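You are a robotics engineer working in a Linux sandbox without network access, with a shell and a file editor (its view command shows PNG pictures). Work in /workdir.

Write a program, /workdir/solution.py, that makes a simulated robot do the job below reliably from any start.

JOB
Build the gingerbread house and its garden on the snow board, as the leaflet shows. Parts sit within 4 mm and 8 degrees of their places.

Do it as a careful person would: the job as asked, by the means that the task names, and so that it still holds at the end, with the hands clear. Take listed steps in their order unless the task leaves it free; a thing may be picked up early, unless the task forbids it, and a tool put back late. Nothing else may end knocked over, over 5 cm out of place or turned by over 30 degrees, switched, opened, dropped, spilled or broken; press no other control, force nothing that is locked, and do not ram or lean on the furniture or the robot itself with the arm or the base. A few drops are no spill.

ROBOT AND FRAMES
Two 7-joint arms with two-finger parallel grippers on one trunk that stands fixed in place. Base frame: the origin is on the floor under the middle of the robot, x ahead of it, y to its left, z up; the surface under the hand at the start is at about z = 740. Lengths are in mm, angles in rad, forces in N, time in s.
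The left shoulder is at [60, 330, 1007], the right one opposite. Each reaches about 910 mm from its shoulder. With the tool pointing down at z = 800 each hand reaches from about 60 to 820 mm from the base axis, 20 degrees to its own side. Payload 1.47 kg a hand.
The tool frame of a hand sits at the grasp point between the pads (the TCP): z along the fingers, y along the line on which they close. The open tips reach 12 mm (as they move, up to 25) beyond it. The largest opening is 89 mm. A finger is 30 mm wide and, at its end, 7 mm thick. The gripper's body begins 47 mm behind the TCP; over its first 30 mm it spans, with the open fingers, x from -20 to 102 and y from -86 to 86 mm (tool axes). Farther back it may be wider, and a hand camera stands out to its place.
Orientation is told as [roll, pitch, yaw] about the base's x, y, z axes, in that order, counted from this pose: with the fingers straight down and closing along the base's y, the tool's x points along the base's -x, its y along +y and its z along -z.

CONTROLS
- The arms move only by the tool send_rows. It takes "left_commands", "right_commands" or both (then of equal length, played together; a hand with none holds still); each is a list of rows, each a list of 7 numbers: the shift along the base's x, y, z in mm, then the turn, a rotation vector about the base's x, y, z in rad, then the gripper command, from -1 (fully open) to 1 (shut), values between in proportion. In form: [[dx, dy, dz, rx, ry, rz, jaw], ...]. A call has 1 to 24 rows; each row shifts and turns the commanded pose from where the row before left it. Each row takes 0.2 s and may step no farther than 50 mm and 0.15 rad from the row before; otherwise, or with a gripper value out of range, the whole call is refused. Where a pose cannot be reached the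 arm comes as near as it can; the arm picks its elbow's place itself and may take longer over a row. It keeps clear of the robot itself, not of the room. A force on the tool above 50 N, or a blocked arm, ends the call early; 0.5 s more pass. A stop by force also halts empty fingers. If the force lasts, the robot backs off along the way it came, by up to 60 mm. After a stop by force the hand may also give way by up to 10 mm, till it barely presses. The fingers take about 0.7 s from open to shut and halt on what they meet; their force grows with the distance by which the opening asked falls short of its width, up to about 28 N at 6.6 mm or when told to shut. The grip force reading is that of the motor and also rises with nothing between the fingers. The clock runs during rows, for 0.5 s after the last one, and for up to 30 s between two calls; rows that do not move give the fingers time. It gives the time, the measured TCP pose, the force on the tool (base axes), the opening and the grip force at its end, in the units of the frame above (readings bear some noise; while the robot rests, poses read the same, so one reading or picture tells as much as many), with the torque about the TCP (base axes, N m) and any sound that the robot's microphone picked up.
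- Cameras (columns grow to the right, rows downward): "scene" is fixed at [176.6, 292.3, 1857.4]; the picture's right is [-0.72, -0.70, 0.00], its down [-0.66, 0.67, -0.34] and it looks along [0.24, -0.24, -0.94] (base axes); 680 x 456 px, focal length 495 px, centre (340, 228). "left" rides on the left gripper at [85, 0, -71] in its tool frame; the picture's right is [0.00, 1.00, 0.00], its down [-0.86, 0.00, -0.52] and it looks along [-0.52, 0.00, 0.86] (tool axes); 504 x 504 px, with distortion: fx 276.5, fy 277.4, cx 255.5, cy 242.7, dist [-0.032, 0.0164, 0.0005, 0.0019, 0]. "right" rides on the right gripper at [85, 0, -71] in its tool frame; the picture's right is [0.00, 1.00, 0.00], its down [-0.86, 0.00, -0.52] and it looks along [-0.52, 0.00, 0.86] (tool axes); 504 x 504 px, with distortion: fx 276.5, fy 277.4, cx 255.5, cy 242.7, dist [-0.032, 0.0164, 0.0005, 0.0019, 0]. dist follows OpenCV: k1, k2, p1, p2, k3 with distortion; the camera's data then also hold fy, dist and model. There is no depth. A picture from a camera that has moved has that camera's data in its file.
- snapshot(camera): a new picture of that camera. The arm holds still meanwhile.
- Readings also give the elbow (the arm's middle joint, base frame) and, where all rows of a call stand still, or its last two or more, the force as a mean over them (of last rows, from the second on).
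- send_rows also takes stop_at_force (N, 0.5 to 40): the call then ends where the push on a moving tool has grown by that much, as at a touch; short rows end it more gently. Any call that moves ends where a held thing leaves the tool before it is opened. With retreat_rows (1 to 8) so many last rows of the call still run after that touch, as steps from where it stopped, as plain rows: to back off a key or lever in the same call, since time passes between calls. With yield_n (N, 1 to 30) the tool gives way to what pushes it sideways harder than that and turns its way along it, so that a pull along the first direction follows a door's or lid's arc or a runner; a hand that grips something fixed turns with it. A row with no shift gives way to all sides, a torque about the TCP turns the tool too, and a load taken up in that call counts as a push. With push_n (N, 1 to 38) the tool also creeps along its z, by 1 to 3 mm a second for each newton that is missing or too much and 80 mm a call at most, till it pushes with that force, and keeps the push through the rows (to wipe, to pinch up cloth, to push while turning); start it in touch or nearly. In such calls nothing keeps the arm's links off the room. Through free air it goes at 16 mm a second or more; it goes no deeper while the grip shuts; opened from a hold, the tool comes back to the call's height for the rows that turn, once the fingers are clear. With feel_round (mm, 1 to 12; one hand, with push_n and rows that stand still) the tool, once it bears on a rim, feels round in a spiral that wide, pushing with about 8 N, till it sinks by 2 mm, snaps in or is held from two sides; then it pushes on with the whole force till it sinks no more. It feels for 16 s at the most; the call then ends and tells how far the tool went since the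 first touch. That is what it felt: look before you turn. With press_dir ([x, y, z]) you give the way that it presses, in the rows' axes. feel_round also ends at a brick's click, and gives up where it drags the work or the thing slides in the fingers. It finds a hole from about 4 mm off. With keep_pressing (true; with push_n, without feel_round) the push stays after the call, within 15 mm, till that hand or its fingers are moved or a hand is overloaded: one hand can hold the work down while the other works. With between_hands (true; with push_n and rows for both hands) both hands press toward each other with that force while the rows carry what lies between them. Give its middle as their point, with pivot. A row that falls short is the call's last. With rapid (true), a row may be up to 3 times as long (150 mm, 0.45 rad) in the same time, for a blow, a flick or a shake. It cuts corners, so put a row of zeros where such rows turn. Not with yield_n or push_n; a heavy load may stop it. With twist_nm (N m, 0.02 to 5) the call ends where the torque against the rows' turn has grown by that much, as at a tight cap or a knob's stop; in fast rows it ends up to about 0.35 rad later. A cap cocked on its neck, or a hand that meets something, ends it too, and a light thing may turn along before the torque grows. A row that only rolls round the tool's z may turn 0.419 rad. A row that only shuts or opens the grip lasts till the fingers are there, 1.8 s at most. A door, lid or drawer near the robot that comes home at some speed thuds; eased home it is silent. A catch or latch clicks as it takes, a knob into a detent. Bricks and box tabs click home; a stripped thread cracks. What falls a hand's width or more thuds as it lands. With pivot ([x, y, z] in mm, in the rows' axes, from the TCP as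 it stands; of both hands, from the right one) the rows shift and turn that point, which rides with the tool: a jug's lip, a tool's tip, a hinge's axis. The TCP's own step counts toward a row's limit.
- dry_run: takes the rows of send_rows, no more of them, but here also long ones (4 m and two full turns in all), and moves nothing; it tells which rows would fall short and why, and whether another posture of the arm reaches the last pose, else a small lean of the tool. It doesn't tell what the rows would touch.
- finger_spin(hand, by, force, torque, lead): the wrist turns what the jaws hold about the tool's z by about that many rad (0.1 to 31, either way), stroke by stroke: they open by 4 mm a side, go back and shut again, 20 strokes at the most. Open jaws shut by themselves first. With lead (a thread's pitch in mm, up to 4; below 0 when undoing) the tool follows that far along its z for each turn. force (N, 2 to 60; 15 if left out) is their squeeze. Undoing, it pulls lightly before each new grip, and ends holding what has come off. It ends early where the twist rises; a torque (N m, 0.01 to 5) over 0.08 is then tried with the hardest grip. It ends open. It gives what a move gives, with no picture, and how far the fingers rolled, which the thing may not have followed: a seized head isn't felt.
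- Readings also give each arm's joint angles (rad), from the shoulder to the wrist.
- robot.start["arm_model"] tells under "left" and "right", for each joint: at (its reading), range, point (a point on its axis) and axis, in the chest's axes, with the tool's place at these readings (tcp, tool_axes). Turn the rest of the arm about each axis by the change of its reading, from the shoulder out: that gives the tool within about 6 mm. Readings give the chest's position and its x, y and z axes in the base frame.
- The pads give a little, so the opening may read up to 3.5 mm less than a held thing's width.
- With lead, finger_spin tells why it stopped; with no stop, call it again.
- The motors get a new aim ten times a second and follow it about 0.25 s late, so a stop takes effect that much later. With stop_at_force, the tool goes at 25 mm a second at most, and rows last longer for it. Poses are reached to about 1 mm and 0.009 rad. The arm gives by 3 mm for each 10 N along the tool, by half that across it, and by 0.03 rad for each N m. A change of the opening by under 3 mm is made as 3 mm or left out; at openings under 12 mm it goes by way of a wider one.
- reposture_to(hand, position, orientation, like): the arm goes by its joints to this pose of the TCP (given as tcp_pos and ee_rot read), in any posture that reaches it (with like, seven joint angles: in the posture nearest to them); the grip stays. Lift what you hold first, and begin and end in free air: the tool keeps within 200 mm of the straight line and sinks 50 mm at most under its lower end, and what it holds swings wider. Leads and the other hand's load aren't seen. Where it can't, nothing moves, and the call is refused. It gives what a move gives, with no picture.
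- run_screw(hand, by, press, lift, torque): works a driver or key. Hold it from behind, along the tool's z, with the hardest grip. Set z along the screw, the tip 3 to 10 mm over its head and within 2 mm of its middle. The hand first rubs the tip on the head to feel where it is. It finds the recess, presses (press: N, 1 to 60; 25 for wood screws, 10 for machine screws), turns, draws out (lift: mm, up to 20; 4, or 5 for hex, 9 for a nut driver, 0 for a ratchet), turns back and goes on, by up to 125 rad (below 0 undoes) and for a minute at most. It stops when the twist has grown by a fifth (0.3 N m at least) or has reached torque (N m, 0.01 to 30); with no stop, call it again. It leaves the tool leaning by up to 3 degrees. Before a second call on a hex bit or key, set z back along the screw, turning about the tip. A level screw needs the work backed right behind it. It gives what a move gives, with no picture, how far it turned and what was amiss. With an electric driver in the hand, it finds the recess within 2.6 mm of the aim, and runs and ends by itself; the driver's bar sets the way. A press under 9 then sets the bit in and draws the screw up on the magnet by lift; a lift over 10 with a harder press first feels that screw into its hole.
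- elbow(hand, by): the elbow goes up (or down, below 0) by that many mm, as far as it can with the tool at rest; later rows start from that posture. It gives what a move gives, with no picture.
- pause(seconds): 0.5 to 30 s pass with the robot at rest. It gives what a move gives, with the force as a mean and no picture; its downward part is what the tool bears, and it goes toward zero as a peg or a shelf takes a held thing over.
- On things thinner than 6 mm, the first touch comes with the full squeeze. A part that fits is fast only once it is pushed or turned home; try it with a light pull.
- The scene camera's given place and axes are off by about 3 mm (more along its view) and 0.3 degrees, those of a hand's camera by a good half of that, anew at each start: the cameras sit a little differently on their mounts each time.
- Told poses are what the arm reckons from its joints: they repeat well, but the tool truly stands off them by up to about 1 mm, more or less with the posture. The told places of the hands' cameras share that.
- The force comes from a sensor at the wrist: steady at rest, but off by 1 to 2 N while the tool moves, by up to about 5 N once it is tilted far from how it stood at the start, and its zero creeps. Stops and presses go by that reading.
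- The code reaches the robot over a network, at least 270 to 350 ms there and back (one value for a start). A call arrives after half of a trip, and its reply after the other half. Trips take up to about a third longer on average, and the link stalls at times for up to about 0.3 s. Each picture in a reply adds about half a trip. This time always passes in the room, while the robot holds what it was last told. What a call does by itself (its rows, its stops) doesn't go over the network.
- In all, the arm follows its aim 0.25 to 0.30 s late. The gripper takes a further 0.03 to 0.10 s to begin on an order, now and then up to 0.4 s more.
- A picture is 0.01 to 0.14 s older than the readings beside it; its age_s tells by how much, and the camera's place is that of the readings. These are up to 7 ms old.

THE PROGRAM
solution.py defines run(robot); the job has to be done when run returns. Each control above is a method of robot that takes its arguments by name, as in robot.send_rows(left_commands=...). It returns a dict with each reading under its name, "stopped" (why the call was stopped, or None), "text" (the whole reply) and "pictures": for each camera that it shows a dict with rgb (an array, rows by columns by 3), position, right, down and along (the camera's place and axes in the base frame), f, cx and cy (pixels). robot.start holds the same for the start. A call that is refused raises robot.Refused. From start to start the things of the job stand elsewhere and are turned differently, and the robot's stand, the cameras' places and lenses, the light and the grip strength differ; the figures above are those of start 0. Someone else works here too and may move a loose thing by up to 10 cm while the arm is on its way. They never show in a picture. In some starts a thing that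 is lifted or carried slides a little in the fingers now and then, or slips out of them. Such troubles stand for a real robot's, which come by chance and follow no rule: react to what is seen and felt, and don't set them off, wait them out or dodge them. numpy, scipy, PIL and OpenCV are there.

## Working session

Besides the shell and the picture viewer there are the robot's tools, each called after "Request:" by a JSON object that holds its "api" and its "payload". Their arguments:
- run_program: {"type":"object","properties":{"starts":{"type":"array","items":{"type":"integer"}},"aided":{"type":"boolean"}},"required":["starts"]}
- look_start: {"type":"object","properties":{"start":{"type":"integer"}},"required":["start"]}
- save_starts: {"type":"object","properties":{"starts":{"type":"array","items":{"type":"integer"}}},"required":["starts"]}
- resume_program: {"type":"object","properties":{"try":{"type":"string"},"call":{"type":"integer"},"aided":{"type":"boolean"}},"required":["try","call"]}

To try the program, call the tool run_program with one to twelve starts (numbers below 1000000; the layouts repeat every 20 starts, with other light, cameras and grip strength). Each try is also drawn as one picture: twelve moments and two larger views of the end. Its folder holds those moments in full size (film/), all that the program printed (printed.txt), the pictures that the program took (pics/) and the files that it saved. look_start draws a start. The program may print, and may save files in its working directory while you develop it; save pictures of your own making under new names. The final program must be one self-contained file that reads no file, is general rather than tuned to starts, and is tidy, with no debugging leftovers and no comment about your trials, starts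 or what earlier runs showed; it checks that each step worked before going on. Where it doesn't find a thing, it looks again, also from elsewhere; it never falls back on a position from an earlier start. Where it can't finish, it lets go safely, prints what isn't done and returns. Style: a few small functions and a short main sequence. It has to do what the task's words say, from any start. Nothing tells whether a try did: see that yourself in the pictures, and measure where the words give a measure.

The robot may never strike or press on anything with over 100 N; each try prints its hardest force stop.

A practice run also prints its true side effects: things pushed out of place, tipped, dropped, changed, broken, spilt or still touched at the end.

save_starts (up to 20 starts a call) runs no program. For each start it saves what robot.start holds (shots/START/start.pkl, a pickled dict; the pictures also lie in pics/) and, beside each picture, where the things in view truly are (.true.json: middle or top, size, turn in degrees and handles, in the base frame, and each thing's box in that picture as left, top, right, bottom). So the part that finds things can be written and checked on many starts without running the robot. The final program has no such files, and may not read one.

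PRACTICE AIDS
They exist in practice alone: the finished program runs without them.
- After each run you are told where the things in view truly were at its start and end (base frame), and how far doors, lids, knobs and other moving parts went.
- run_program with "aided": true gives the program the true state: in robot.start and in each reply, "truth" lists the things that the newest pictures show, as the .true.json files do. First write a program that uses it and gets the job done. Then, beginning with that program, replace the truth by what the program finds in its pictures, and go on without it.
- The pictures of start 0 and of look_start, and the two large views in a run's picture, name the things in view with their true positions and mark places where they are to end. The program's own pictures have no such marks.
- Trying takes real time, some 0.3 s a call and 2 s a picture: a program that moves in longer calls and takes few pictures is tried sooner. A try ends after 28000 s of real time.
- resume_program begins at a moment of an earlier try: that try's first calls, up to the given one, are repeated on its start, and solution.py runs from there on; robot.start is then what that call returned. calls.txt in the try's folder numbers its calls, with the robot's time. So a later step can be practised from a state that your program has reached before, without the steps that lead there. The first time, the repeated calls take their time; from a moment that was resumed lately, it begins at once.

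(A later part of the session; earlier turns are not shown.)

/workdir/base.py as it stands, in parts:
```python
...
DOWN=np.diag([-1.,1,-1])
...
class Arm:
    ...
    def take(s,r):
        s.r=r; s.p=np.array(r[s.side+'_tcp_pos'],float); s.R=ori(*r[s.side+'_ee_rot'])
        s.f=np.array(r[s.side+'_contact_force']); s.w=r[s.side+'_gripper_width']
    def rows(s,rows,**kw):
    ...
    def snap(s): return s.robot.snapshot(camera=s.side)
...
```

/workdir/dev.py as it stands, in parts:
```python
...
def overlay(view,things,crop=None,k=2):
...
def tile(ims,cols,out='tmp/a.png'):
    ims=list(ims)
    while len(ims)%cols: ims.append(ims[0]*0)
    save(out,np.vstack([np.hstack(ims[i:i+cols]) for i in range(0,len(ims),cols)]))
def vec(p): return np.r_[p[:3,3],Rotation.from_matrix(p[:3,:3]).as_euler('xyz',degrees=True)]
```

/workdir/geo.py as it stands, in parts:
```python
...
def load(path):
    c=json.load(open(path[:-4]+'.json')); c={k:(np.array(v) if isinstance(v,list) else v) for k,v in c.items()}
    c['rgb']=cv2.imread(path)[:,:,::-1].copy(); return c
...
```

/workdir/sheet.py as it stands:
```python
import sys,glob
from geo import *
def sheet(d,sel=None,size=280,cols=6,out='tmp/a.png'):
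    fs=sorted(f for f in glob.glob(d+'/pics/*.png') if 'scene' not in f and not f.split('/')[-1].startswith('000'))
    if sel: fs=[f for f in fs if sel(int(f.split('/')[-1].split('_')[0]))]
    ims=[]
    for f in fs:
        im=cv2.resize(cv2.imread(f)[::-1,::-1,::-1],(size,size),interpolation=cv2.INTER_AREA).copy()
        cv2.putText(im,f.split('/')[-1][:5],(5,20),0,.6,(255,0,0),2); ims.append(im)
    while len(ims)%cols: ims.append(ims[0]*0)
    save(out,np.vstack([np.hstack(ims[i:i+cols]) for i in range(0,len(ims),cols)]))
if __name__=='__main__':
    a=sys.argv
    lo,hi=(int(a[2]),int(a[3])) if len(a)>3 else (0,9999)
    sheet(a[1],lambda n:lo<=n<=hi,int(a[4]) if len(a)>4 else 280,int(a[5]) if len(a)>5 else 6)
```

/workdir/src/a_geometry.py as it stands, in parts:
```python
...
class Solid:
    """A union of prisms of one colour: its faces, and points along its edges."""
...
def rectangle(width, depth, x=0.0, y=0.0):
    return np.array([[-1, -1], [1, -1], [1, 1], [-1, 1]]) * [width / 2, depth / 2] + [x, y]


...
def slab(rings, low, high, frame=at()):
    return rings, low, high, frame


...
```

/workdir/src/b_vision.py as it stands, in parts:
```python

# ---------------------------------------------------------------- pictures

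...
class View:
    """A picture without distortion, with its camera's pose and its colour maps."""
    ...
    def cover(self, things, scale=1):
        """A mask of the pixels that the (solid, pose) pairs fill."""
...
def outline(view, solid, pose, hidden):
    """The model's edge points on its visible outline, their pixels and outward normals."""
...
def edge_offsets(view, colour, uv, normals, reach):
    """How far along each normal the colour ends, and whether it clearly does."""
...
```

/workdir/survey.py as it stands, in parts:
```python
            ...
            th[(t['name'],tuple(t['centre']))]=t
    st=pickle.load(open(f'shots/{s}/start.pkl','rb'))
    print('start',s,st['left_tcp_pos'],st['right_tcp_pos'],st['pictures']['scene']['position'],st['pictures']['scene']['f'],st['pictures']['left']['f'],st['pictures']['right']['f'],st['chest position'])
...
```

View /workdir/tmp/a.png

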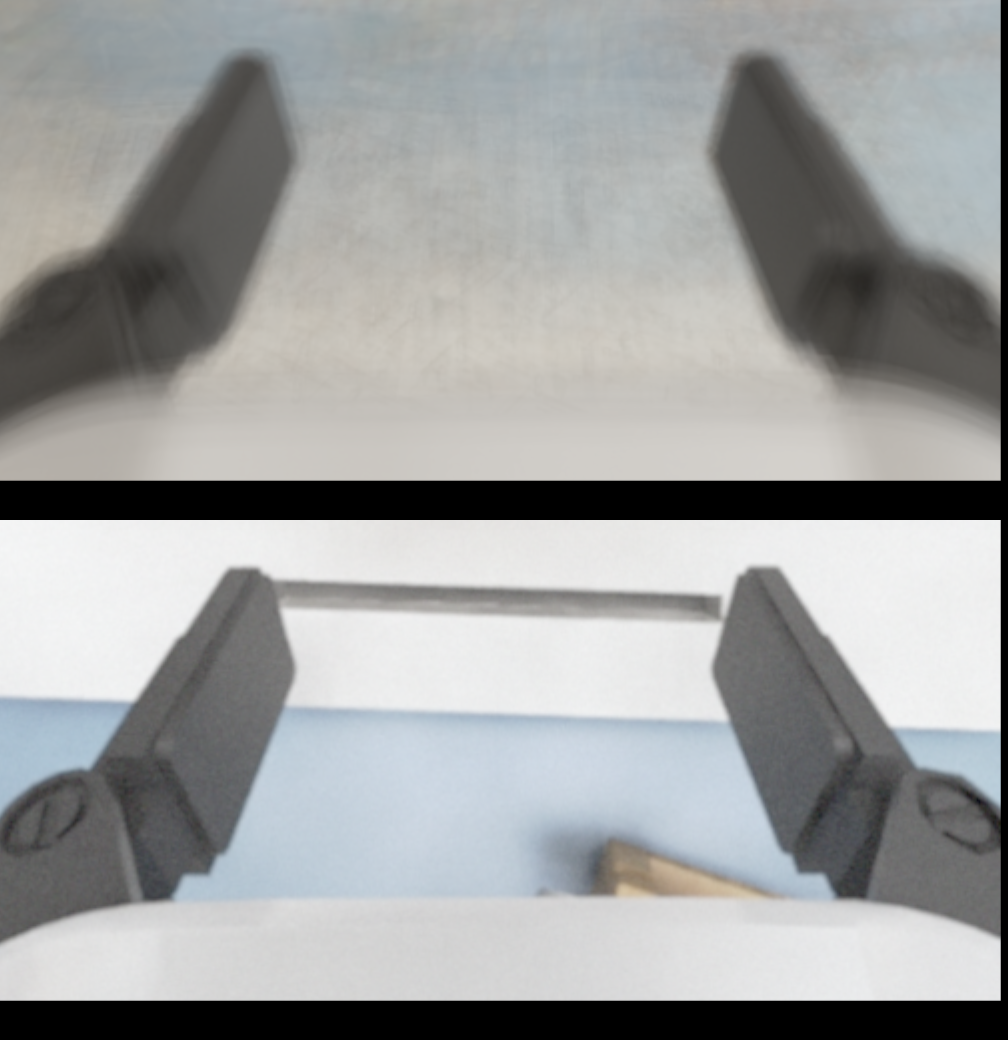

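```bash
cd /workdir && cat > t2.py <<'E'
from dev import *
from scipy.optimize import least_squares
data=[]
for s in range(20):
    st=pickle.load(open(f'shots/{s}/start.pkl','rb'))
    for side in ('left','right'):
        v=View(st['pictures'][side]); tool=at(*st[side+'_tcp_pos'],*np.degrees(st[side+'_ee_rot']))@DOWN
        v.pose=inv(tool)@v.pose; data.append((v,st[side+'_gripper_width']))
print([d[1] for d in data])
def pads(xn,xf,yi,yo,zt,z0=-22):
    return Solid('black',*[slab([rectangle(xn+xf,yo-yi,(xn-xf)/2,s*(yi+yo)/2)],z0,zt) for s in (-1,1)],spacing=1)
P=[15.5,15.5,44.3,50.8,13]
hid=Solid('black',*[slab([rectangle(19,12,0,s*54)],-30,6) for s in (-1,1)],*[slab([rectangle(34,30,0,s*57)],-50,-19) for s in (-1,1)])
M=pads(*P); res=[];ims=[];E=[]
for i,(v,w) in enumerate(data):
    p,sh=fit([v],M,at(),[2,2,2,.01,.01,.3],hidden_by=[(hid,at())],frame=v.pose)
    res.append(np.r_[vec(p)[:3],fit.state[:3],np.degrees(fit.state[5]),fit.state[6],sh,v.pose[:3,3]])
    if i<6: ims.append(overlay(v,[(M,p,[(hid,p)])],(50,260,460,440),2))
    h=cv2.dilate(v.cover([(hid,p)]),np.ones((7,7))).astype(np.float32)
    pts,uv,n=outline(v,M,p,h); o,c=edge_offsets(v,'black',uv,n,3)
    for q,a,b in zip(pts,o,c):
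        if b: E.append((*q,a))
res=np.array(res); print(res[:12]); print(res.mean(0)); print(res.std(0)); print(np.corrcoef(res[:,[0,1,2,9,10,11]].T)[:3,3:])
E=np.array(E)
for key in sorted({tuple(np.round(e[:3]/[4,3,5]).astype(int)) for e in E}):
    m=(np.round(E[:,:3]/[4,3,5]).astype(int)==key).all(1)
    if m.sum()>30: print(E[m,:3].mean(0),m.sum(),np.median(E[m,3]).round(2),E[m,3].std().round(2))
tile(ims,2)
E
python3 t2.py
```

```text
[88.7, 88.7, 88.8, 88.8, 88.8, 88.8, 88.8, 88.8, 88.8, 88.8, 88.8, 88.8, 88.8, 88.8, 88.9, 88.9, 88.8, 88.8, 88.8, 88.8, 88.9, 88.9, 88.8, 88.8, 88.8, 88.8, 88.9, 88.9, 88.7, 88.7, 88.8, 88.8, 88.8, 88.8, 88.8, 88.8, 88.8, 88.8, 89.0, 89.0]
[[  1.69  -1.    -3.09  -0.93   0.15  -3.52   0.12  -0.21   0.84  83.9   -0.92 -71.  ]
 [  3.06  -0.1   -2.72  -0.07  -1.21  -3.91   0.05  -0.38   0.83  84.6    0.27 -70.5 ]
 [ -0.74  -0.    -3.18  -0.04   2.28  -2.34  -0.05  -0.09   0.77  83.56  -0.56 -70.97]
 [ -0.83   0.98   1.2    1.01   0.09   1.46   0.04   0.     0.84  84.7    0.2  -70.5 ]
 [  0.02  -1.26  -3.64  -1.28   1.87  -3.12  -0.04  -0.23   0.83  83.6    0.17 -71.3 ]
 [  0.69  -1.45  -1.19  -1.48   0.03  -1.37  -0.04  -0.13   0.72  84.46   0.08 -70.57]
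 [  1.38  -2.58  -2.74  -2.52   0.24  -3.06   0.1   -0.12   0.8   83.9    0.   -71.  ]
 [  1.82   0.43  -0.04   0.49  -1.54  -0.98   0.1   -0.1    0.85  85.     0.67 -70.7 ]
 [  0.31  -1.17  -3.46  -1.23   1.53  -3.12  -0.09  -0.12   0.82  85.65   0.63 -71.03]
 [  1.72   1.79  -2.84   1.83  -0.    -3.32   0.07  -0.19   0.83  85.34   0.46 -70.53]
 [  0.27  -1.44  -3.44  -1.37   1.55  -3.09   0.12  -0.21   0.79  83.7    0.17 -71.  ]
 [  2.05   0.46  -2.61   0.49  -0.4   -3.29   0.05  -0.05   0.81  84.7    0.3  -70.2 ]]
[  1.38  -0.04  -2.42  -0.06   0.07  -2.78  -0.02  -0.14   0.81  84.95   0.17 -70.74]
[1.45 1.18 1.76 1.19 1.05 2.03 0.11 0.09 0.07 0.8  0.64 0.34]
[[ 0.56 -0.02 -0.07]
 [ 0.16  0.45  0.14]
 [-0.18 -0.06  0.43]]
[-15.5 -44.3 -13.5] 39 -0.03 0.25
[-15.5  -44.3   -9.99] 232 -0.08 0.23
[-15.5 -44.3  -5. ] 156 -0.11 0.26
[-15.5  -44.3    0.02] 238 -0.14 0.27
[-15.5  -44.3    4.98] 155 -0.15 0.28
[-15.5  -44.3   10.01] 239 -0.28 0.93
[-14.51 -44.3   13.  ] 79 -0.73 0.75
[-15.5   44.3  -13.53] 37 -0.29 0.24
[-15.5  44.3 -10. ] 234 -0.18 0.29
[-15.5  44.3  -5. ] 156 -0.14 0.31
[-15.5   44.3    0.01] 233 -0.15 0.3
[-15.5  44.3   5. ] 155 -0.15 0.23
[-15.5  44.3  10. ] 234 -0.23 0.36
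[-14.5  44.3  13. ] 78 -0.67 0.3
[-12.  -44.3  13. ] 117 -0.22 0.33
[-12.   44.3  13. ] 117 -0.16 0.22
[ -7.98 -44.3   13.  ] 198 -0.16 0.36
[-8.  44.3 13. ] 194 -0.13 0.31
[ -4.  -44.3  13. ] 120 -0.12 0.31
[-4.  44.3 13. ] 117 -0.16 0.28
[  0.  -44.3  13. ] 200 -0.14 0.3
[ 0.  44.3 13. ] 195 -0.14 0.34
[  4.  -44.3  13. ] 120 -0.09 0.17
[ 4.  44.3 13. ] 117 -0.15 0.24
[  8.  -44.3  13. ] 200 -0.09 0.16
[ 8.01 44.3  13.  ] 193 -0.09 0.63
[ 11.99 -44.3   13.  ] 119 -1.16 1.43
[11.93 44.3  13.  ] 108 -0.95 1.41
[ 15.5  -50.8    2.48] 40 -0.1 0.57
[ 15.5  -50.8    4.99] 157 -0.09 0.57
[ 15.5  -50.8    9.72] 210 -0.27 1.29
[ 15.5  -50.26  13.  ] 37 -3.4 0.57
[ 15.5  -48.09  13.  ] 109 -3.4 0.56
[ 14.87 -45.18  13.  ] 60 -3.72 0.53
[14.92 45.3  13.  ] 39 -3.52 0.51
[15.5 48.1 13. ] 96 -3.35 0.66
[15.5 50.8  2.5] 38 -0.05 0.38
[15.5  50.8   5.01] 153 -0.1 0.52
[15.5  50.8   9.59] 198 -0.31 0.96
[15.5  50.26 13.  ] 34 -3.32 0.71
```

View /workdir/tmp/a.png

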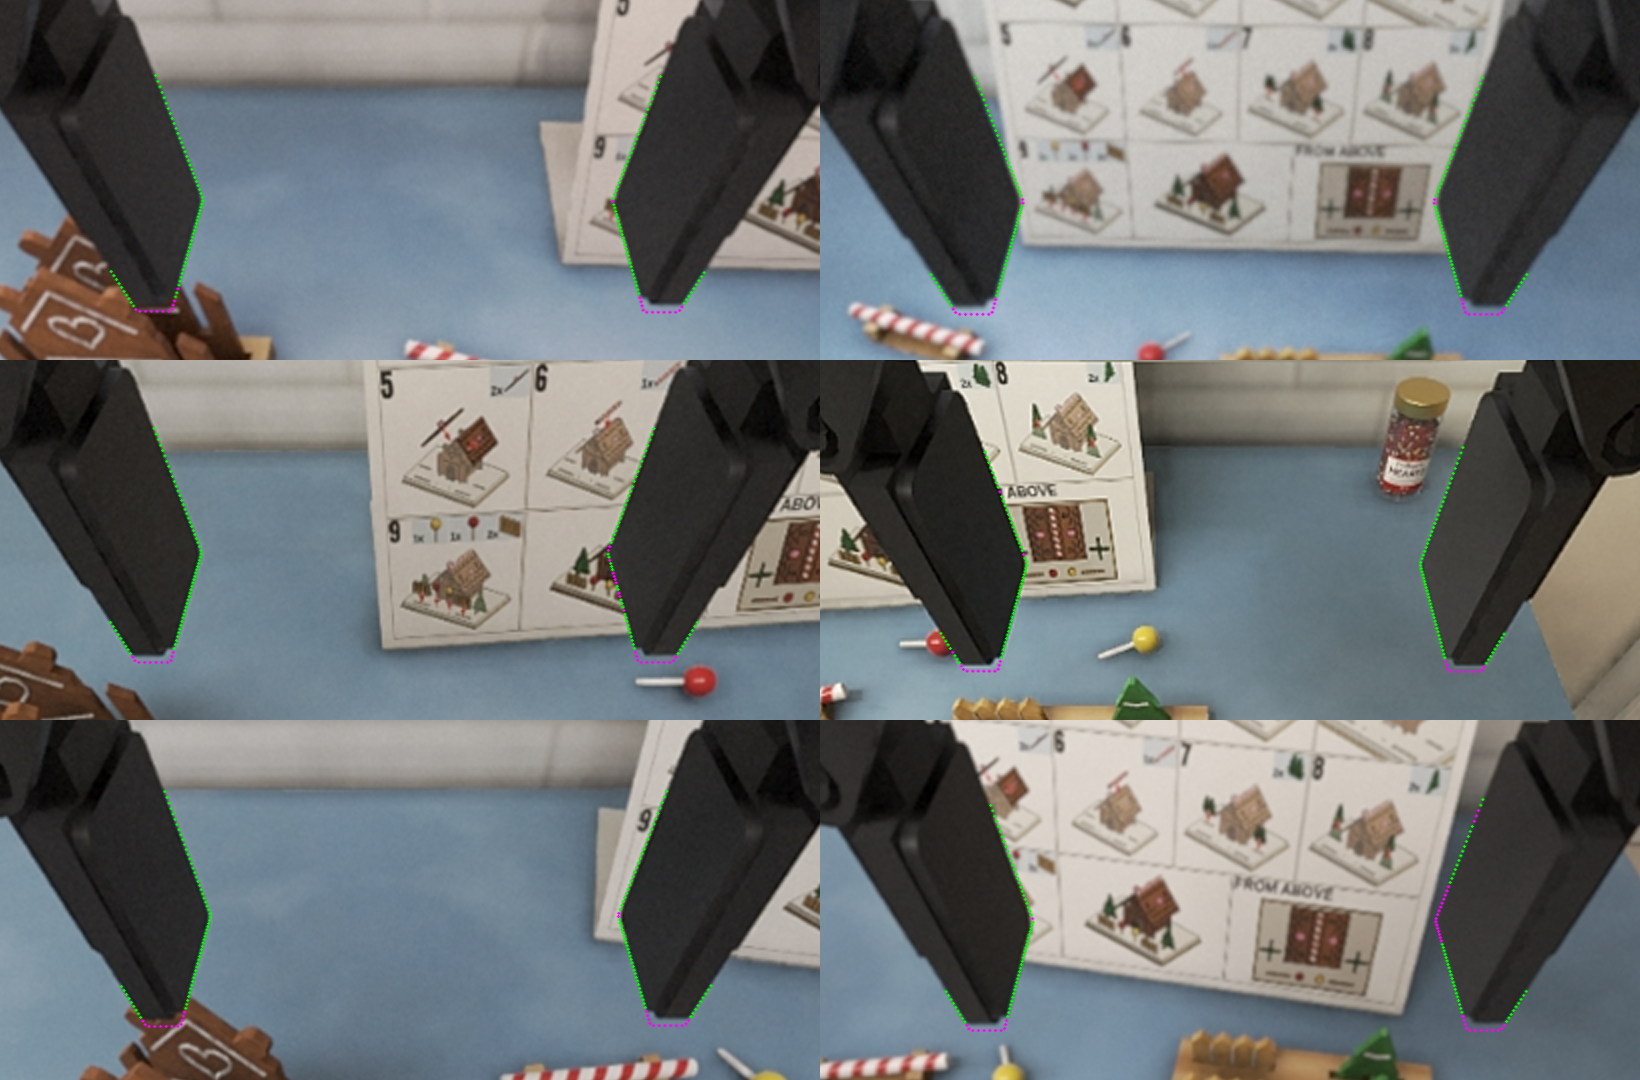

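```bash
cd /workdir && cat > t2.py <<'E'
from dev import *
data=[]
for s in range(20):
    st=pickle.load(open(f'shots/{s}/start.pkl','rb'))
    for side in ('left','right'):
        v=View(st['pictures'][side]); tool=at(*st[side+'_tcp_pos'],*np.degrees(st[side+'_ee_rot']))@DOWN
        v.pose=inv(tool)@v.pose; data.append((v,st[side+'_gripper_width']))
def pads(a,yi,yo,zt,c):
    ring=np.array([(a,-22),(a,zt-c),(a-c,zt),(c-a,zt),(-a,zt-c),(-a,-22)])
    return Solid('black',*[slab([ring],*sorted((s*yi,s*yo)),at(roll=90)) for s in (-1,1)],spacing=1)
hid=Solid('black',*[slab([rectangle(19,12,0,s*54)],-30,6) for s in (-1,1)],*[slab([rectangle(34,30,0,s*57)],-50,-19) for s in (-1,1)])
for P in [(15,44.9,51.6,12,1),(15,45.1,51.8,12,1.2),(15,45.1,51.8,12.5,1.5)]:
  M=pads(*P); res=[];E=[]
  for i,(v,w) in enumerate(data):
    p,sh=fit([v],M,at(),[2,2,2,.01,.01,.3],hidden_by=[(hid,at())],frame=v.pose)
    res.append(np.r_[vec(p)[:3],fit.state[:3],np.degrees(fit.state[5]),fit.state[6],sh])
    h=cv2.dilate(v.cover([(hid,p)]),np.ones((7,7))).astype(np.float32)
    pts,uv,n=outline(v,M,p,h); o,c=edge_offsets(v,'black',uv,n,3)
    for q,a,b in zip(pts,o,c):
        if b: E.append((q[0],abs(q[1]),q[2],a))
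  res=np.array(res); print(P,res.mean(0),res.std(0),res[:,-1].min())
  E=np.array(E); Q=[8,5,8]
  print(' '.join('(%.0f,%.0f,%.0f):%.2f'%(*E[m,:3].mean(0),np.median(E[m,3])) for key in sorted({tuple(np.round(e[:3]/Q).astype(int)) for e in E}) for m in [(np.round(E[:,:3]/Q).astype(int)==key).all(1)] if m.sum()>30))
E
python3 t2.py
```

```text
(15, 44.9, 51.6, 12, 1) [ 0.42  0.   -0.91 -0.01  0.11 -0.99 -0.02  0.5   0.91] [1.49 1.25 1.69 1.24 1.1  1.97 0.12 0.08 0.03] 0.7987012987012987
(-15,45,-13):0.68 (-15,45,-8):0.68 (-15,45,0):0.63 (-15,45,8):0.50 (-13,45,12):0.24 (-8,45,12):0.48 (-8,45,12):0.44 (0,45,12):0.49 (0,45,12):0.49 (8,45,12):0.52 (8,45,12):0.56 (14,46,11):-1.18 (14,45,12):-1.56 (15,52,3):0.76 (15,51,9):0.60 (14,49,12):0.74
(15, 45.1, 51.8, 12, 1.2) [ 0.18 -0.   -0.54 -0.01  0.12 -0.56 -0.    0.54  0.91] [1.49 1.26 1.69 1.24 1.09 1.97 0.12 0.09 0.04] 0.75
(-15,45,-12):0.99 (-15,45,-8):0.91 (-15,45,0):0.83 (-15,45,8):0.63 (-13,45,12):0.33 (-8,45,12):0.48 (-8,45,12):0.46 (-0,45,12):0.50 (-0,45,12):0.49 (8,45,12):0.55 (8,45,12):0.55 (14,46,11):-0.84 (13,46,12):-0.96 (15,52,3):0.68 (15,51,9):0.67 (14,50,12):0.93
(15, 45.1, 51.8, 12.5, 1.5) [ 0.25 -0.01 -0.95  0.    0.28 -0.94  0.02  0.45  0.85] [1.5  1.27 1.65 1.23 1.09 1.95 0.13 0.13 0.07] 0.7112676056338029
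(-15,45,-13):0.87 (-15,45,-8):0.97 (-15,45,0):0.90 (-15,45,8):0.73 (-13,45,12):0.33 (-8,45,12):0.37 (0,45,12):0.39 (8,45,12):0.45 (15,46,11):-0.11 (13,46,12):-1.71 (15,52,3):0.50 (15,51,9):0.54 (14,50,12):1.31
```

```bash
cd /workdir && python3 - <<'E'
import pickle
for s in range(20):
    st=pickle.load(open(f'shots/{s}/start.pkl','rb')); p=st['pictures']['scene']
    print(s,p['position'],p['along'].round(2),round(p['f']),st['chest position'],st['left_tcp_pos'],st['left_joint angles'],st['right_tcp_pos'],st['right_joint angles'])
E
cat base.py > solution.py; cat >> solution.py <<'E'
import json
def run(robot):
    L,R=Arm(robot,'left'),Arm(robot,'right')
    Y=np.pi/2
    verbose=abs(L.p[0]-465.8)<1
    def show(tag,r):
        print(tag,{k:v for k,v in r.items() if k not in('pictures','truth') and (k in('t','stopped') or 'joint' in k or 'elbow' in k or not k.startswith(('left','right','chest','text')))})
    for rows in ([[50,0,-100,0,0,0,-1]],[[600,0,-100,0,0,0,-1],[-600,0,0,0,0,0,-1]],[[0,0,0,0,0,2.,-1],[0,0,0,0,0,2.,-1]],[[0,0,0,0,0,-2.,-1],[0,0,0,0,0,-2.,-1]],[[-80,-330,60,0,0,0,-1]]):
        try:
            r=robot.dry_run(left_commands=rows); print(rows,{k:v for k,v in r.items() if k!='truth'})
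        except robot.Refused as e: print('refused',e)
    for a,s in ((L,1),(R,-1)):
        try:
            r=robot.reposture_to(hand=a.side,position=[280,s*650,1100],orientation=[0,0,-s*Y]); a.take(r); show('park',r)
        except robot.Refused as e: print('refused',e)
    robot.snapshot(camera='scene'); L.snap(); R.snap()
    for a,s in ((L,1),(R,-1)):
        for p,o in (([375,s*170,1180],[0,0,0]),([450,s*300,1100],[0,0.5,0]),([280,s*650,1100],[0,0,-s*Y])):
            try:
                r=robot.reposture_to(hand=a.side,position=p,orientation=o); a.take(r); show(str(p),r); a.snap()
            except robot.Refused as e: print('refused',e)
    print(r['text'])
    print(' \n'*1200)
E
```

```text
0 [ 176.6  292.3 1857.4] [ 0.24 -0.24 -0.94] 495 [-0.2, -0.0, 1007.0] [465.8, 231.3, 1004.8] [0.661, -0.211, -0.389, 2.138, -0.086, 1.201, -2.829] [379.1, -98.2, 1065.7] [0.836, -0.293, -0.178, 2.053, -0.052, 1.377, -2.466]
1 [  96.   -79.3 1795.3] [ 0.36  0.06 -0.93] 626 [0.1, 0.3, 1007.1] [516.7, 6.9, 1006.8] [0.232, 0.314, 0.459, 1.56, -0.145, 1.3, -2.429] [446.0, -460.6, 1041.5] [-1.424, -0.44, 0.911, 2.066, 0.351, 1.368, 2.506]
2 [ 203.9  250.4 1818.1] [ 0.14 -0.27 -0.95] 462 [0.1, 0.2, 1007.1] [459.7, 203.4, 989.4] [1.421, -0.36, -0.997, 2.159, -0.323, 1.203, -2.566] [412.5, -208.2, 1041.7] [1.395, -0.592, -0.822, 2.164, -0.429, 1.421, -2.414]
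3 [ 465.1 -763.4 1438.8] [ 0.05  0.74 -0.67] 537 [0.1, 0.0, 1007.0] [460.2, 47.4, 1000.1] [0.468, 0.049, 0.15, 1.888, -0.009, 1.204, -2.52] [400.0, -232.7, 1083.4] [1.347, -0.658, -0.75, 2.093, -0.429, 1.564, -2.428]
4 [ 297.3  321.2 1821.7] [ 0.06 -0.2  -0.98] 387 [0.2, -0.0, 1006.9] [436.4, 154.6, 1037.0] [0.698, -0.225, -0.236, 2.072, -0.056, 1.286, -2.656] [442.0, -136.5, 1026.1] [0.951, -0.187, -0.443, 2.049, -0.084, 1.264, -2.601]
5 [ 290.7  328.5 1860.5] [ 0.07 -0.24 -0.97] 401 [-0.0, 0.0, 1007.0] [427.6, 177.6, 1063.0] [0.684, -0.284, -0.251, 2.049, -0.072, 1.37, -2.683] [422.9, -187.2, 1058.7] [1.436, -0.504, -0.84, 2.07, -0.374, 1.435, -2.424]
6 [ 277.9  198.6 1783.5] [ 0.23 -0.26 -0.94] 495 [-0.0, 0.1, 1007.0] [462.6, -12.3, 1036.8] [0.504, 0.175, 0.223, 1.632, -0.04, 1.34, -2.409] [428.8, -440.3, 1074.7] [-1.241, -0.471, 0.745, 2.044, 0.316, 1.461, 2.553]
7 [ 133.8  -58.6 1884.5] [ 0.26  0.04 -0.96] 626 [-0.0, -0.1, 1007.0] [460.9, 39.1, 995.2] [0.414, 0.07, 0.222, 1.878, -0.016, 1.196, -2.503] [447.1, -376.7, 1072.8] [-1.07, -0.449, 0.756, 2.033, 0.304, 1.45, 2.738]
8 [ 343.4  308.8 1897.1] [-0.01 -0.15 -0.99] 460 [-0.0, 0.2, 1006.9] [365.3, 141.2, 1086.6] [1.07, -0.445, -0.4, 2.087, -0.169, 1.47, -2.417] [424.6, -183.5, 1016.4] [1.424, -0.482, -0.873, 2.176, -0.377, 1.309, -2.429]
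9 [ 388.4  -33.4 1847. ] [ 0.09  0.02 -1.  ] 466 [0.1, 0.1, 1007.0] [434.6, 159.6, 1025.9] [0.693, -0.232, -0.239, 2.108, -0.058, 1.258, -2.663] [496.1, -292.8, 1027.7] [1.232, -0.291, -1.025, 2.011, -0.258, 1.295, -2.838]
10 [ 338.4 -322.9 1832.9] [ 0.12  0.26 -0.96] 488 [-0.1, 0.1, 1007.1] [452.2, 97.9, 996.4] [0.476, -0.063, 0.056, 2.026, 0.003, 1.178, -2.609] [415.6, -203.7, 1035.0] [1.407, -0.576, -0.841, 2.171, -0.426, 1.395, -2.409]
11 [ 234.8  254.7 1753.3] [ 0.17 -0.25 -0.95] 501 [-0.1, 0.1, 1007.1] [438.2, 148.1, 1003.9] [0.695, -0.194, -0.229, 2.135, -0.047, 1.196, -2.655] [389.2, -249.7, 1081.9] [1.314, -0.721, -0.728, 2.131, -0.456, 1.59, -2.428]
12 [ 114.6   23.4 1847.6] [ 0.33 -0.03 -0.94] 626 [-0.0, 0.0, 1007.0] [448.8, 113.3, 1040.1] [0.559, -0.115, -0.047, 1.958, -0.005, 1.299, -2.628] [534.5, -264.6, 1007.7] [-1.309, 0.417, 1.651, 1.897, -0.433, 1.306, -2.672]
13 [  77.9   82.1 1809.8] [ 0.31 -0.17 -0.94] 430 [-0.2, -0.1, 1007.0] [441.5, 138.7, 1063.4] [0.906, -0.194, -0.398, 1.955, -0.077, 1.367, -2.611] [438.4, -283.4, 989.5] [1.262, -0.593, -0.948, 2.267, -0.496, 1.286, -2.588]
14 [ 165.1  453.4 2068.1] [ 0.19 -0.3  -0.93] 626 [-0.1, 0.0, 1006.9] [418.7, 197.2, 1080.1] [0.663, -0.337, -0.255, 2.044, -0.084, 1.424, -2.707] [417.6, -199.3, 1075.3] [1.407, -0.539, -0.805, 2.047, -0.38, 1.492, -2.431]
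15 [ 185.9  465.3 2134. ] [ 0.14 -0.29 -0.95] 561 [0.2, 0.0, 1007.0] [423.4, 187.1, 1040.4] [0.681, -0.311, -0.264, 2.135, -0.084, 1.309, -2.691] [560.0, -265.8, 991.9] [2.016, -0.665, -1.548, 1.81, -0.677, 1.396, -2.529]
16 [  30.7   97.9 2164.5] [ 0.32 -0.09 -0.94] 626 [-0.0, 0.1, 1006.9] [383.7, 78.9, 1085.0] [0.695, -0.232, -0.03, 1.946, -0.007, 1.428, -2.475] [367.2, -281.6, 1089.8] [1.005, -0.717, -0.56, 2.185, -0.356, 1.59, -2.585]
17 [ 219.1   83.2 2016.9] [ 0.24  0.01 -0.97] 599 [0.0, 0.0, 1007.0] [459.4, 656.9, 1088.4] [-0.456, 0.141, -0.255, 1.527, 0.035, 1.478, 2.431] [334.7, -621.4, 1087.9] [-0.487, -0.274, -0.278, 1.967, -0.075, 1.44, 2.396]
18 [ 331.2 -401.1 1880.7] [ 0.18  0.37 -0.91] 557 [-0.1, 0.1, 1007.0] [482.6, 228.8, 996.8] [1.625, -0.471, -1.199, 2.08, -0.457, 1.274, -2.531] [353.1, -603.1, 1027.7] [-0.915, -0.265, 0.147, 2.138, 0.04, 1.267, 2.354]
19 [  53.7 -188.5 1802.6] [ 0.34  0.16 -0.93] 626 [-0.1, -0.2, 1007.1] [457.8, 64.2, 995.2] [0.503, 0.012, 0.086, 1.944, 0.0, 1.183, -2.552] [397.5, -237.7, 1064.1] [1.319, -0.681, -0.756, 2.161, -0.445, 1.517, -2.428]
```

Request:
{"api": "run_program", "payload": {"starts": [0], "aided": true}}

```text
start 0: the program ran to its end; ended at 39 s after 22 calls; force stops 0; side effects: none; picture: runs/011_start0/film.png
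truly, at the start (base frame, mm): snow board middle [415.0, 99.0, 750.0], turned -92.0 degrees; gable wall middle [566.0, 405.0, 814.0], turned -92.0 degrees; gable wall middle [604.0, 404.0, 814.0], turned -92.0 degrees; chocolate door panel middle [465.0, -135.0, 777.0], turned -90.0 degrees; lower tree piece middle [424.0, -240.0, 774.0], turned -90.0 degrees; lower tree piece middle [464.0, -240.0, 774.0], turned -90.0 degrees; biscuit fence middle [505.0, -135.0, 769.0], turned -90.0 degrees; biscuit fence middle [545.0, -135.0, 769.0], turned -90.0 degrees; side wall middle [490.0, 407.0, 777.0], turned -92.0 degrees; roof panel middle [347.0, 465.0, 751.0], turned -115.0 degrees; upper tree piece middle [504.0, -240.0, 781.0], turned -90.0 degrees; side wall middle [528.0, 406.0, 777.0], turned -92.0 degrees; roof panel middle [317.0, -147.0, 751.0], turned -86.0 degrees; upper tree piece middle [544.0, -240.0, 781.0], turned -90.0 degrees; red lollipop middle [578.0, -43.0, 748.0], turned -138.0 degrees; yellow lollipop middle [260.0, 78.0, 748.0], turned -23.0 degrees
truly, at the end (base frame, mm): snow board middle [415.0, 99.0, 750.0], turned -92.0 degrees; gable wall middle [566.0, 405.0, 814.0], turned -92.0 degrees; gable wall middle [604.0, 404.0, 814.0], turned -92.0 degrees; chocolate door panel middle [465.0, -135.0, 777.0], turned -90.0 degrees; lower tree piece middle [424.0, -240.0, 774.0], turned -90.0 degrees; lower tree piece middle [464.0, -240.0, 774.0], turned -90.0 degrees; biscuit fence middle [505.0, -135.0, 769.0], turned -90.0 degrees; biscuit fence middle [545.0, -135.0, 769.0], turned -90.0 degrees; side wall middle [490.0, 407.0, 777.0], turned -92.0 degrees; roof panel middle [347.0, 465.0, 751.0], turned -115.0 degrees; upper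 tree piece middle [504.0, -240.0, 781.0], turned -90.0 degrees; side wall middle [528.0, 406.0, 777.0], turned -92.0 degrees; roof panel middle [317.0, -147.0, 751.0], turned -86.0 degrees; upper tree piece middle [544.0, -240.0, 781.0], turned -90.0 degrees; red lollipop middle [578.0, -43.0, 748.0], turned -138.0 degrees; yellow lollipop middle [260.0, 78.0, 748.0], turned -23.0 degrees
est position: [-0.2, -0.0, 1007.0]
chest axes: [[1.0, 0.0, 0.0], [0.0, 1.0, 0.0], [0.0, 0.0, 1.0]]
```

```bash
cd /workdir && grep -v "^ $" runs/011_start0/printed.txt | cut -c1-700; cat runs/011_start0/calls.txt | cut -c1-150; ls runs/011_start0/pics
```

```text
[[50, 0, -100, 0, 0, 0, -1]] {'stopped': None, 'text': 'every row is in reach', 'every row is in reach': '', 'pictures': {}}
[[600, 0, -100, 0, 0, 0, -1], [-600, 0, 0, 0, 0, 0, -1]] {'stopped': None, 'text': 'left hand would fall short: row 1, 2 (row 1: joint 7 at its end (1 is at the shoulder); short by 324.0 mm and 0.0 rad; another posture of the arm reaches the last pose)', 'left hand would fall short': 'row 1, 2 (row 1: joint 7 at its end (1 is at the shoulder); short by 324.0 mm and 0.0 rad; another posture of the arm reaches the last pose)', 'pictures': {}}
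[[0, 0, 0, 0, 0, 2.0, -1], [0, 0, 0, 0, 0, 2.0, -1]] {'stopped': None, 'text': 'every row is in reach', 'every row is in reach': '', 'pictures': {}}
[[0, 0, 0, 0, 0, -2.0, -1], [0, 0, 0, 0, 0, -2.0, -1]] {'stopped': None, 'text': 'left hand would fall short: row 1, 2 (row 1: joint 7 at its end (1 is at the shoulder); short by 0.0 mm and 0.768 rad; another posture of the arm reaches the last pose)', 'left hand would fall short': 'row 1, 2 (row 1: joint 7 at its end (1 is at the shoulder); short by 0.0 mm and 0.768 rad; another posture of the arm reaches the last pose)', 'pictures': {}}
[[-80, -330, 60, 0, 0, 0, -1]] {'stopped': None, 'text': 'left hand would fall short: row 1 (row 1: the arm would meet the other arm; short by 78.0 mm and 0.0 rad; no clear posture reaches the last pose from here; it does with the tool turned by [-0.524, 0.0, 0.0] rad about the base axes)', 'left hand would fall short': 'row 1 (row 1: the arm would meet the other arm; short by 78.0 mm and 0.0 rad; no clear posture reaches the last pose from here; it does with the tool turned by [-0.524, 0.0, 0.0] rad about the base axes)', 'pictures': {}}
park {'stopped': None, 't': 6.0, 'left_joint angles': [-2.218, -0.592, 0.899, 1.937, 0.454, 1.6, 0.173], 'left_elbow': [175.0, 246.1, 1267.9], 'right_joint angles': [0.836, -0.291, -0.178, 2.053, -0.052, 1.377, -2.466], 'right_elbow': [43.9, -361.9, 1302.0]}
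park {'stopped': None, 't': 10.3, 'left_joint angles': [-2.218, -0.592, 0.899, 1.937, 0.454, 1.6, 0.171], 'left_elbow': [175.0, 246.1, 1267.9], 'right_joint angles': [-1.782, -0.393, 0.644, 1.957, 0.236, 1.508, 0.38], 'right_elbow': [106.1, -264.9, 1294.0]}
[375, 170, 1180] {'stopped': None, 't': 16.4, 'left_joint angles': [0.901, -0.372, -0.312, 1.772, -0.113, 1.724, -2.552], 'left_elbow': [35.0, 387.1, 1298.1], 'right_joint angles': [-1.78, -0.394, 0.642, 1.958, 0.236, 1.508, 0.377], 'right_elbow': [106.0, -263.9, 1294.1]}
[450, 300, 1100] {'stopped': None, 't': 19.7, 'left_joint angles': [2.201, -0.351, -1.901, 1.449, -0.178, 2.054, -2.82], 'left_elbow': [169.0, 395.2, 1276.1], 'right_joint angles': [-1.78, -0.394, 0.642, 1.958, 0.236, 1.508, 0.377], 'right_elbow': [106.0, -263.9, 1294.1]}
[280, 650, 1100] {'stopped': None, 't': 25.0, 'left_joint angles': [-1.131, -0.304, 0.133, 1.967, 0.042, 1.473, 0.565], 'left_elbow': [50.3, 293.2, 1302.1], 'right_joint angles': [-1.78, -0.394, 0.642, 1.958, 0.236, 1.508, 0.377], 'right_elbow': [106.0, -263.9, 1294.1]}
[375, -170, 1180] {'stopped': None, 't': 29.9, 'left_joint angles': [-1.129, -0.304, 0.133, 1.967, 0.04, 1.475, 0.564], 'left_elbow': [50.3, 293.2, 1302.1], 'right_joint angles': [0.901, -0.372, -0.312, 1.772, -0.115, 1.721, -2.548], 'right_elbow': [35.0, -386.9, 1298.1]}
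[450, -300, 1100] {'stopped': None, 't': 33.2, 'left_joint angles': [-1.129, -0.304, 0.133, 1.967, 0.04, 1.473, 0.564], 'left_elbow': [50.3, 293.2, 1302.1], 'right_joint angles': [2.211, -0.351, -1.909, 1.443, -0.178, 2.056, -2.822], 'right_elbow': [169.8, -394.0, 1275.9]}
[280, -650, 1100] {'stopped': None, 't': 38.5, 'left_joint angles': [-1.129, -0.304, 0.133, 1.967, 0.04, 1.475, 0.564], 'left_elbow': [50.3, 293.2, 1302.1], 'right_joint angles': [-1.121, -0.298, 0.127, 1.962, 0.035, 1.478, 0.567], 'right_elbow': [50.1, -294.0, 1302.0]}
t: 38.5
left_tcp_pos: [280.2, 649.8, 1100.0]
left_ee_rot: [0.002, 0.0, -1.571]
left_contact_force: [0.0, 0.0, -0.4]
left_wrist_torque: [0.0, 0.0, -0.01]
left_gripper_width: 88.7
left_gripper_force: 0.0
left_joint angles: [-1.129, -0.304, 0.133, 1.967, 0.04, 1.475, 0.564]
left_elbow: [50.3, 293.2, 1302.1]
right_tcp_pos: [280.3, -650.3, 1100.0]
right_ee_rot: [0.002, 0.0, 1.571]
right_contact_force: [-0.2, 0.5, 0.2]
right_wrist_torque: [-0.07, -0.04, 0.0]
right_gripper_width: 88.7
right_gripper_force: 0.0
right_joint angles: [-1.121, -0.298, 0.127, 1.962, 0.035, 1.478, 0.567]
right_elbow: [50.1, -294.0, 1302.0]
chest position: [-0.2, -0.0, 1007.0]
chest axes: [[1.0, 0.0, 0.0], [0.0, 1.0, 0.0], [0.0, 0.0, 1.0]]

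1 0.2 s dry_run
2 0.5 s dry_run
3 0.9 s dry_run
4 1.2 s dry_run
5 1.6 s dry_run
6 6.0 s reposture_to
7 10.3 s reposture_to
8 10.7 s snapshot
9 11.1 s snapshot
10 11.6 s snapshot
11 16.4 s reposture_to
12 16.7 s snapshot
13 19.7 s reposture_to
14 20.0 s snapshot
15 25.0 s reposture_to
16 25.4 s snapshot
17 29.9 s reposture_to
18 30.2 s snapshot
19 33.2 s reposture_to
20 33.5 s snapshot
21 38.5 s reposture_to
22 38.9 s snapshot
000_left.json
000_left.png
000_right.json
000_right.png
000_scene.json
000_scene.png
009_scene.json
009_scene.png
010_left.json
010_left.png
011_right.json
011_right.png
014_left.json
014_left.png
016_left.json
016_left.png
019_left.json
019_left.png
021_right.json
021_right.png
024_right.json
024_right.png
027_right.json
027_right.png
```

```bash
cd /workdir && python3 sheet.py runs/011_start0 0 99 420 4
```

```text
(no output)
```

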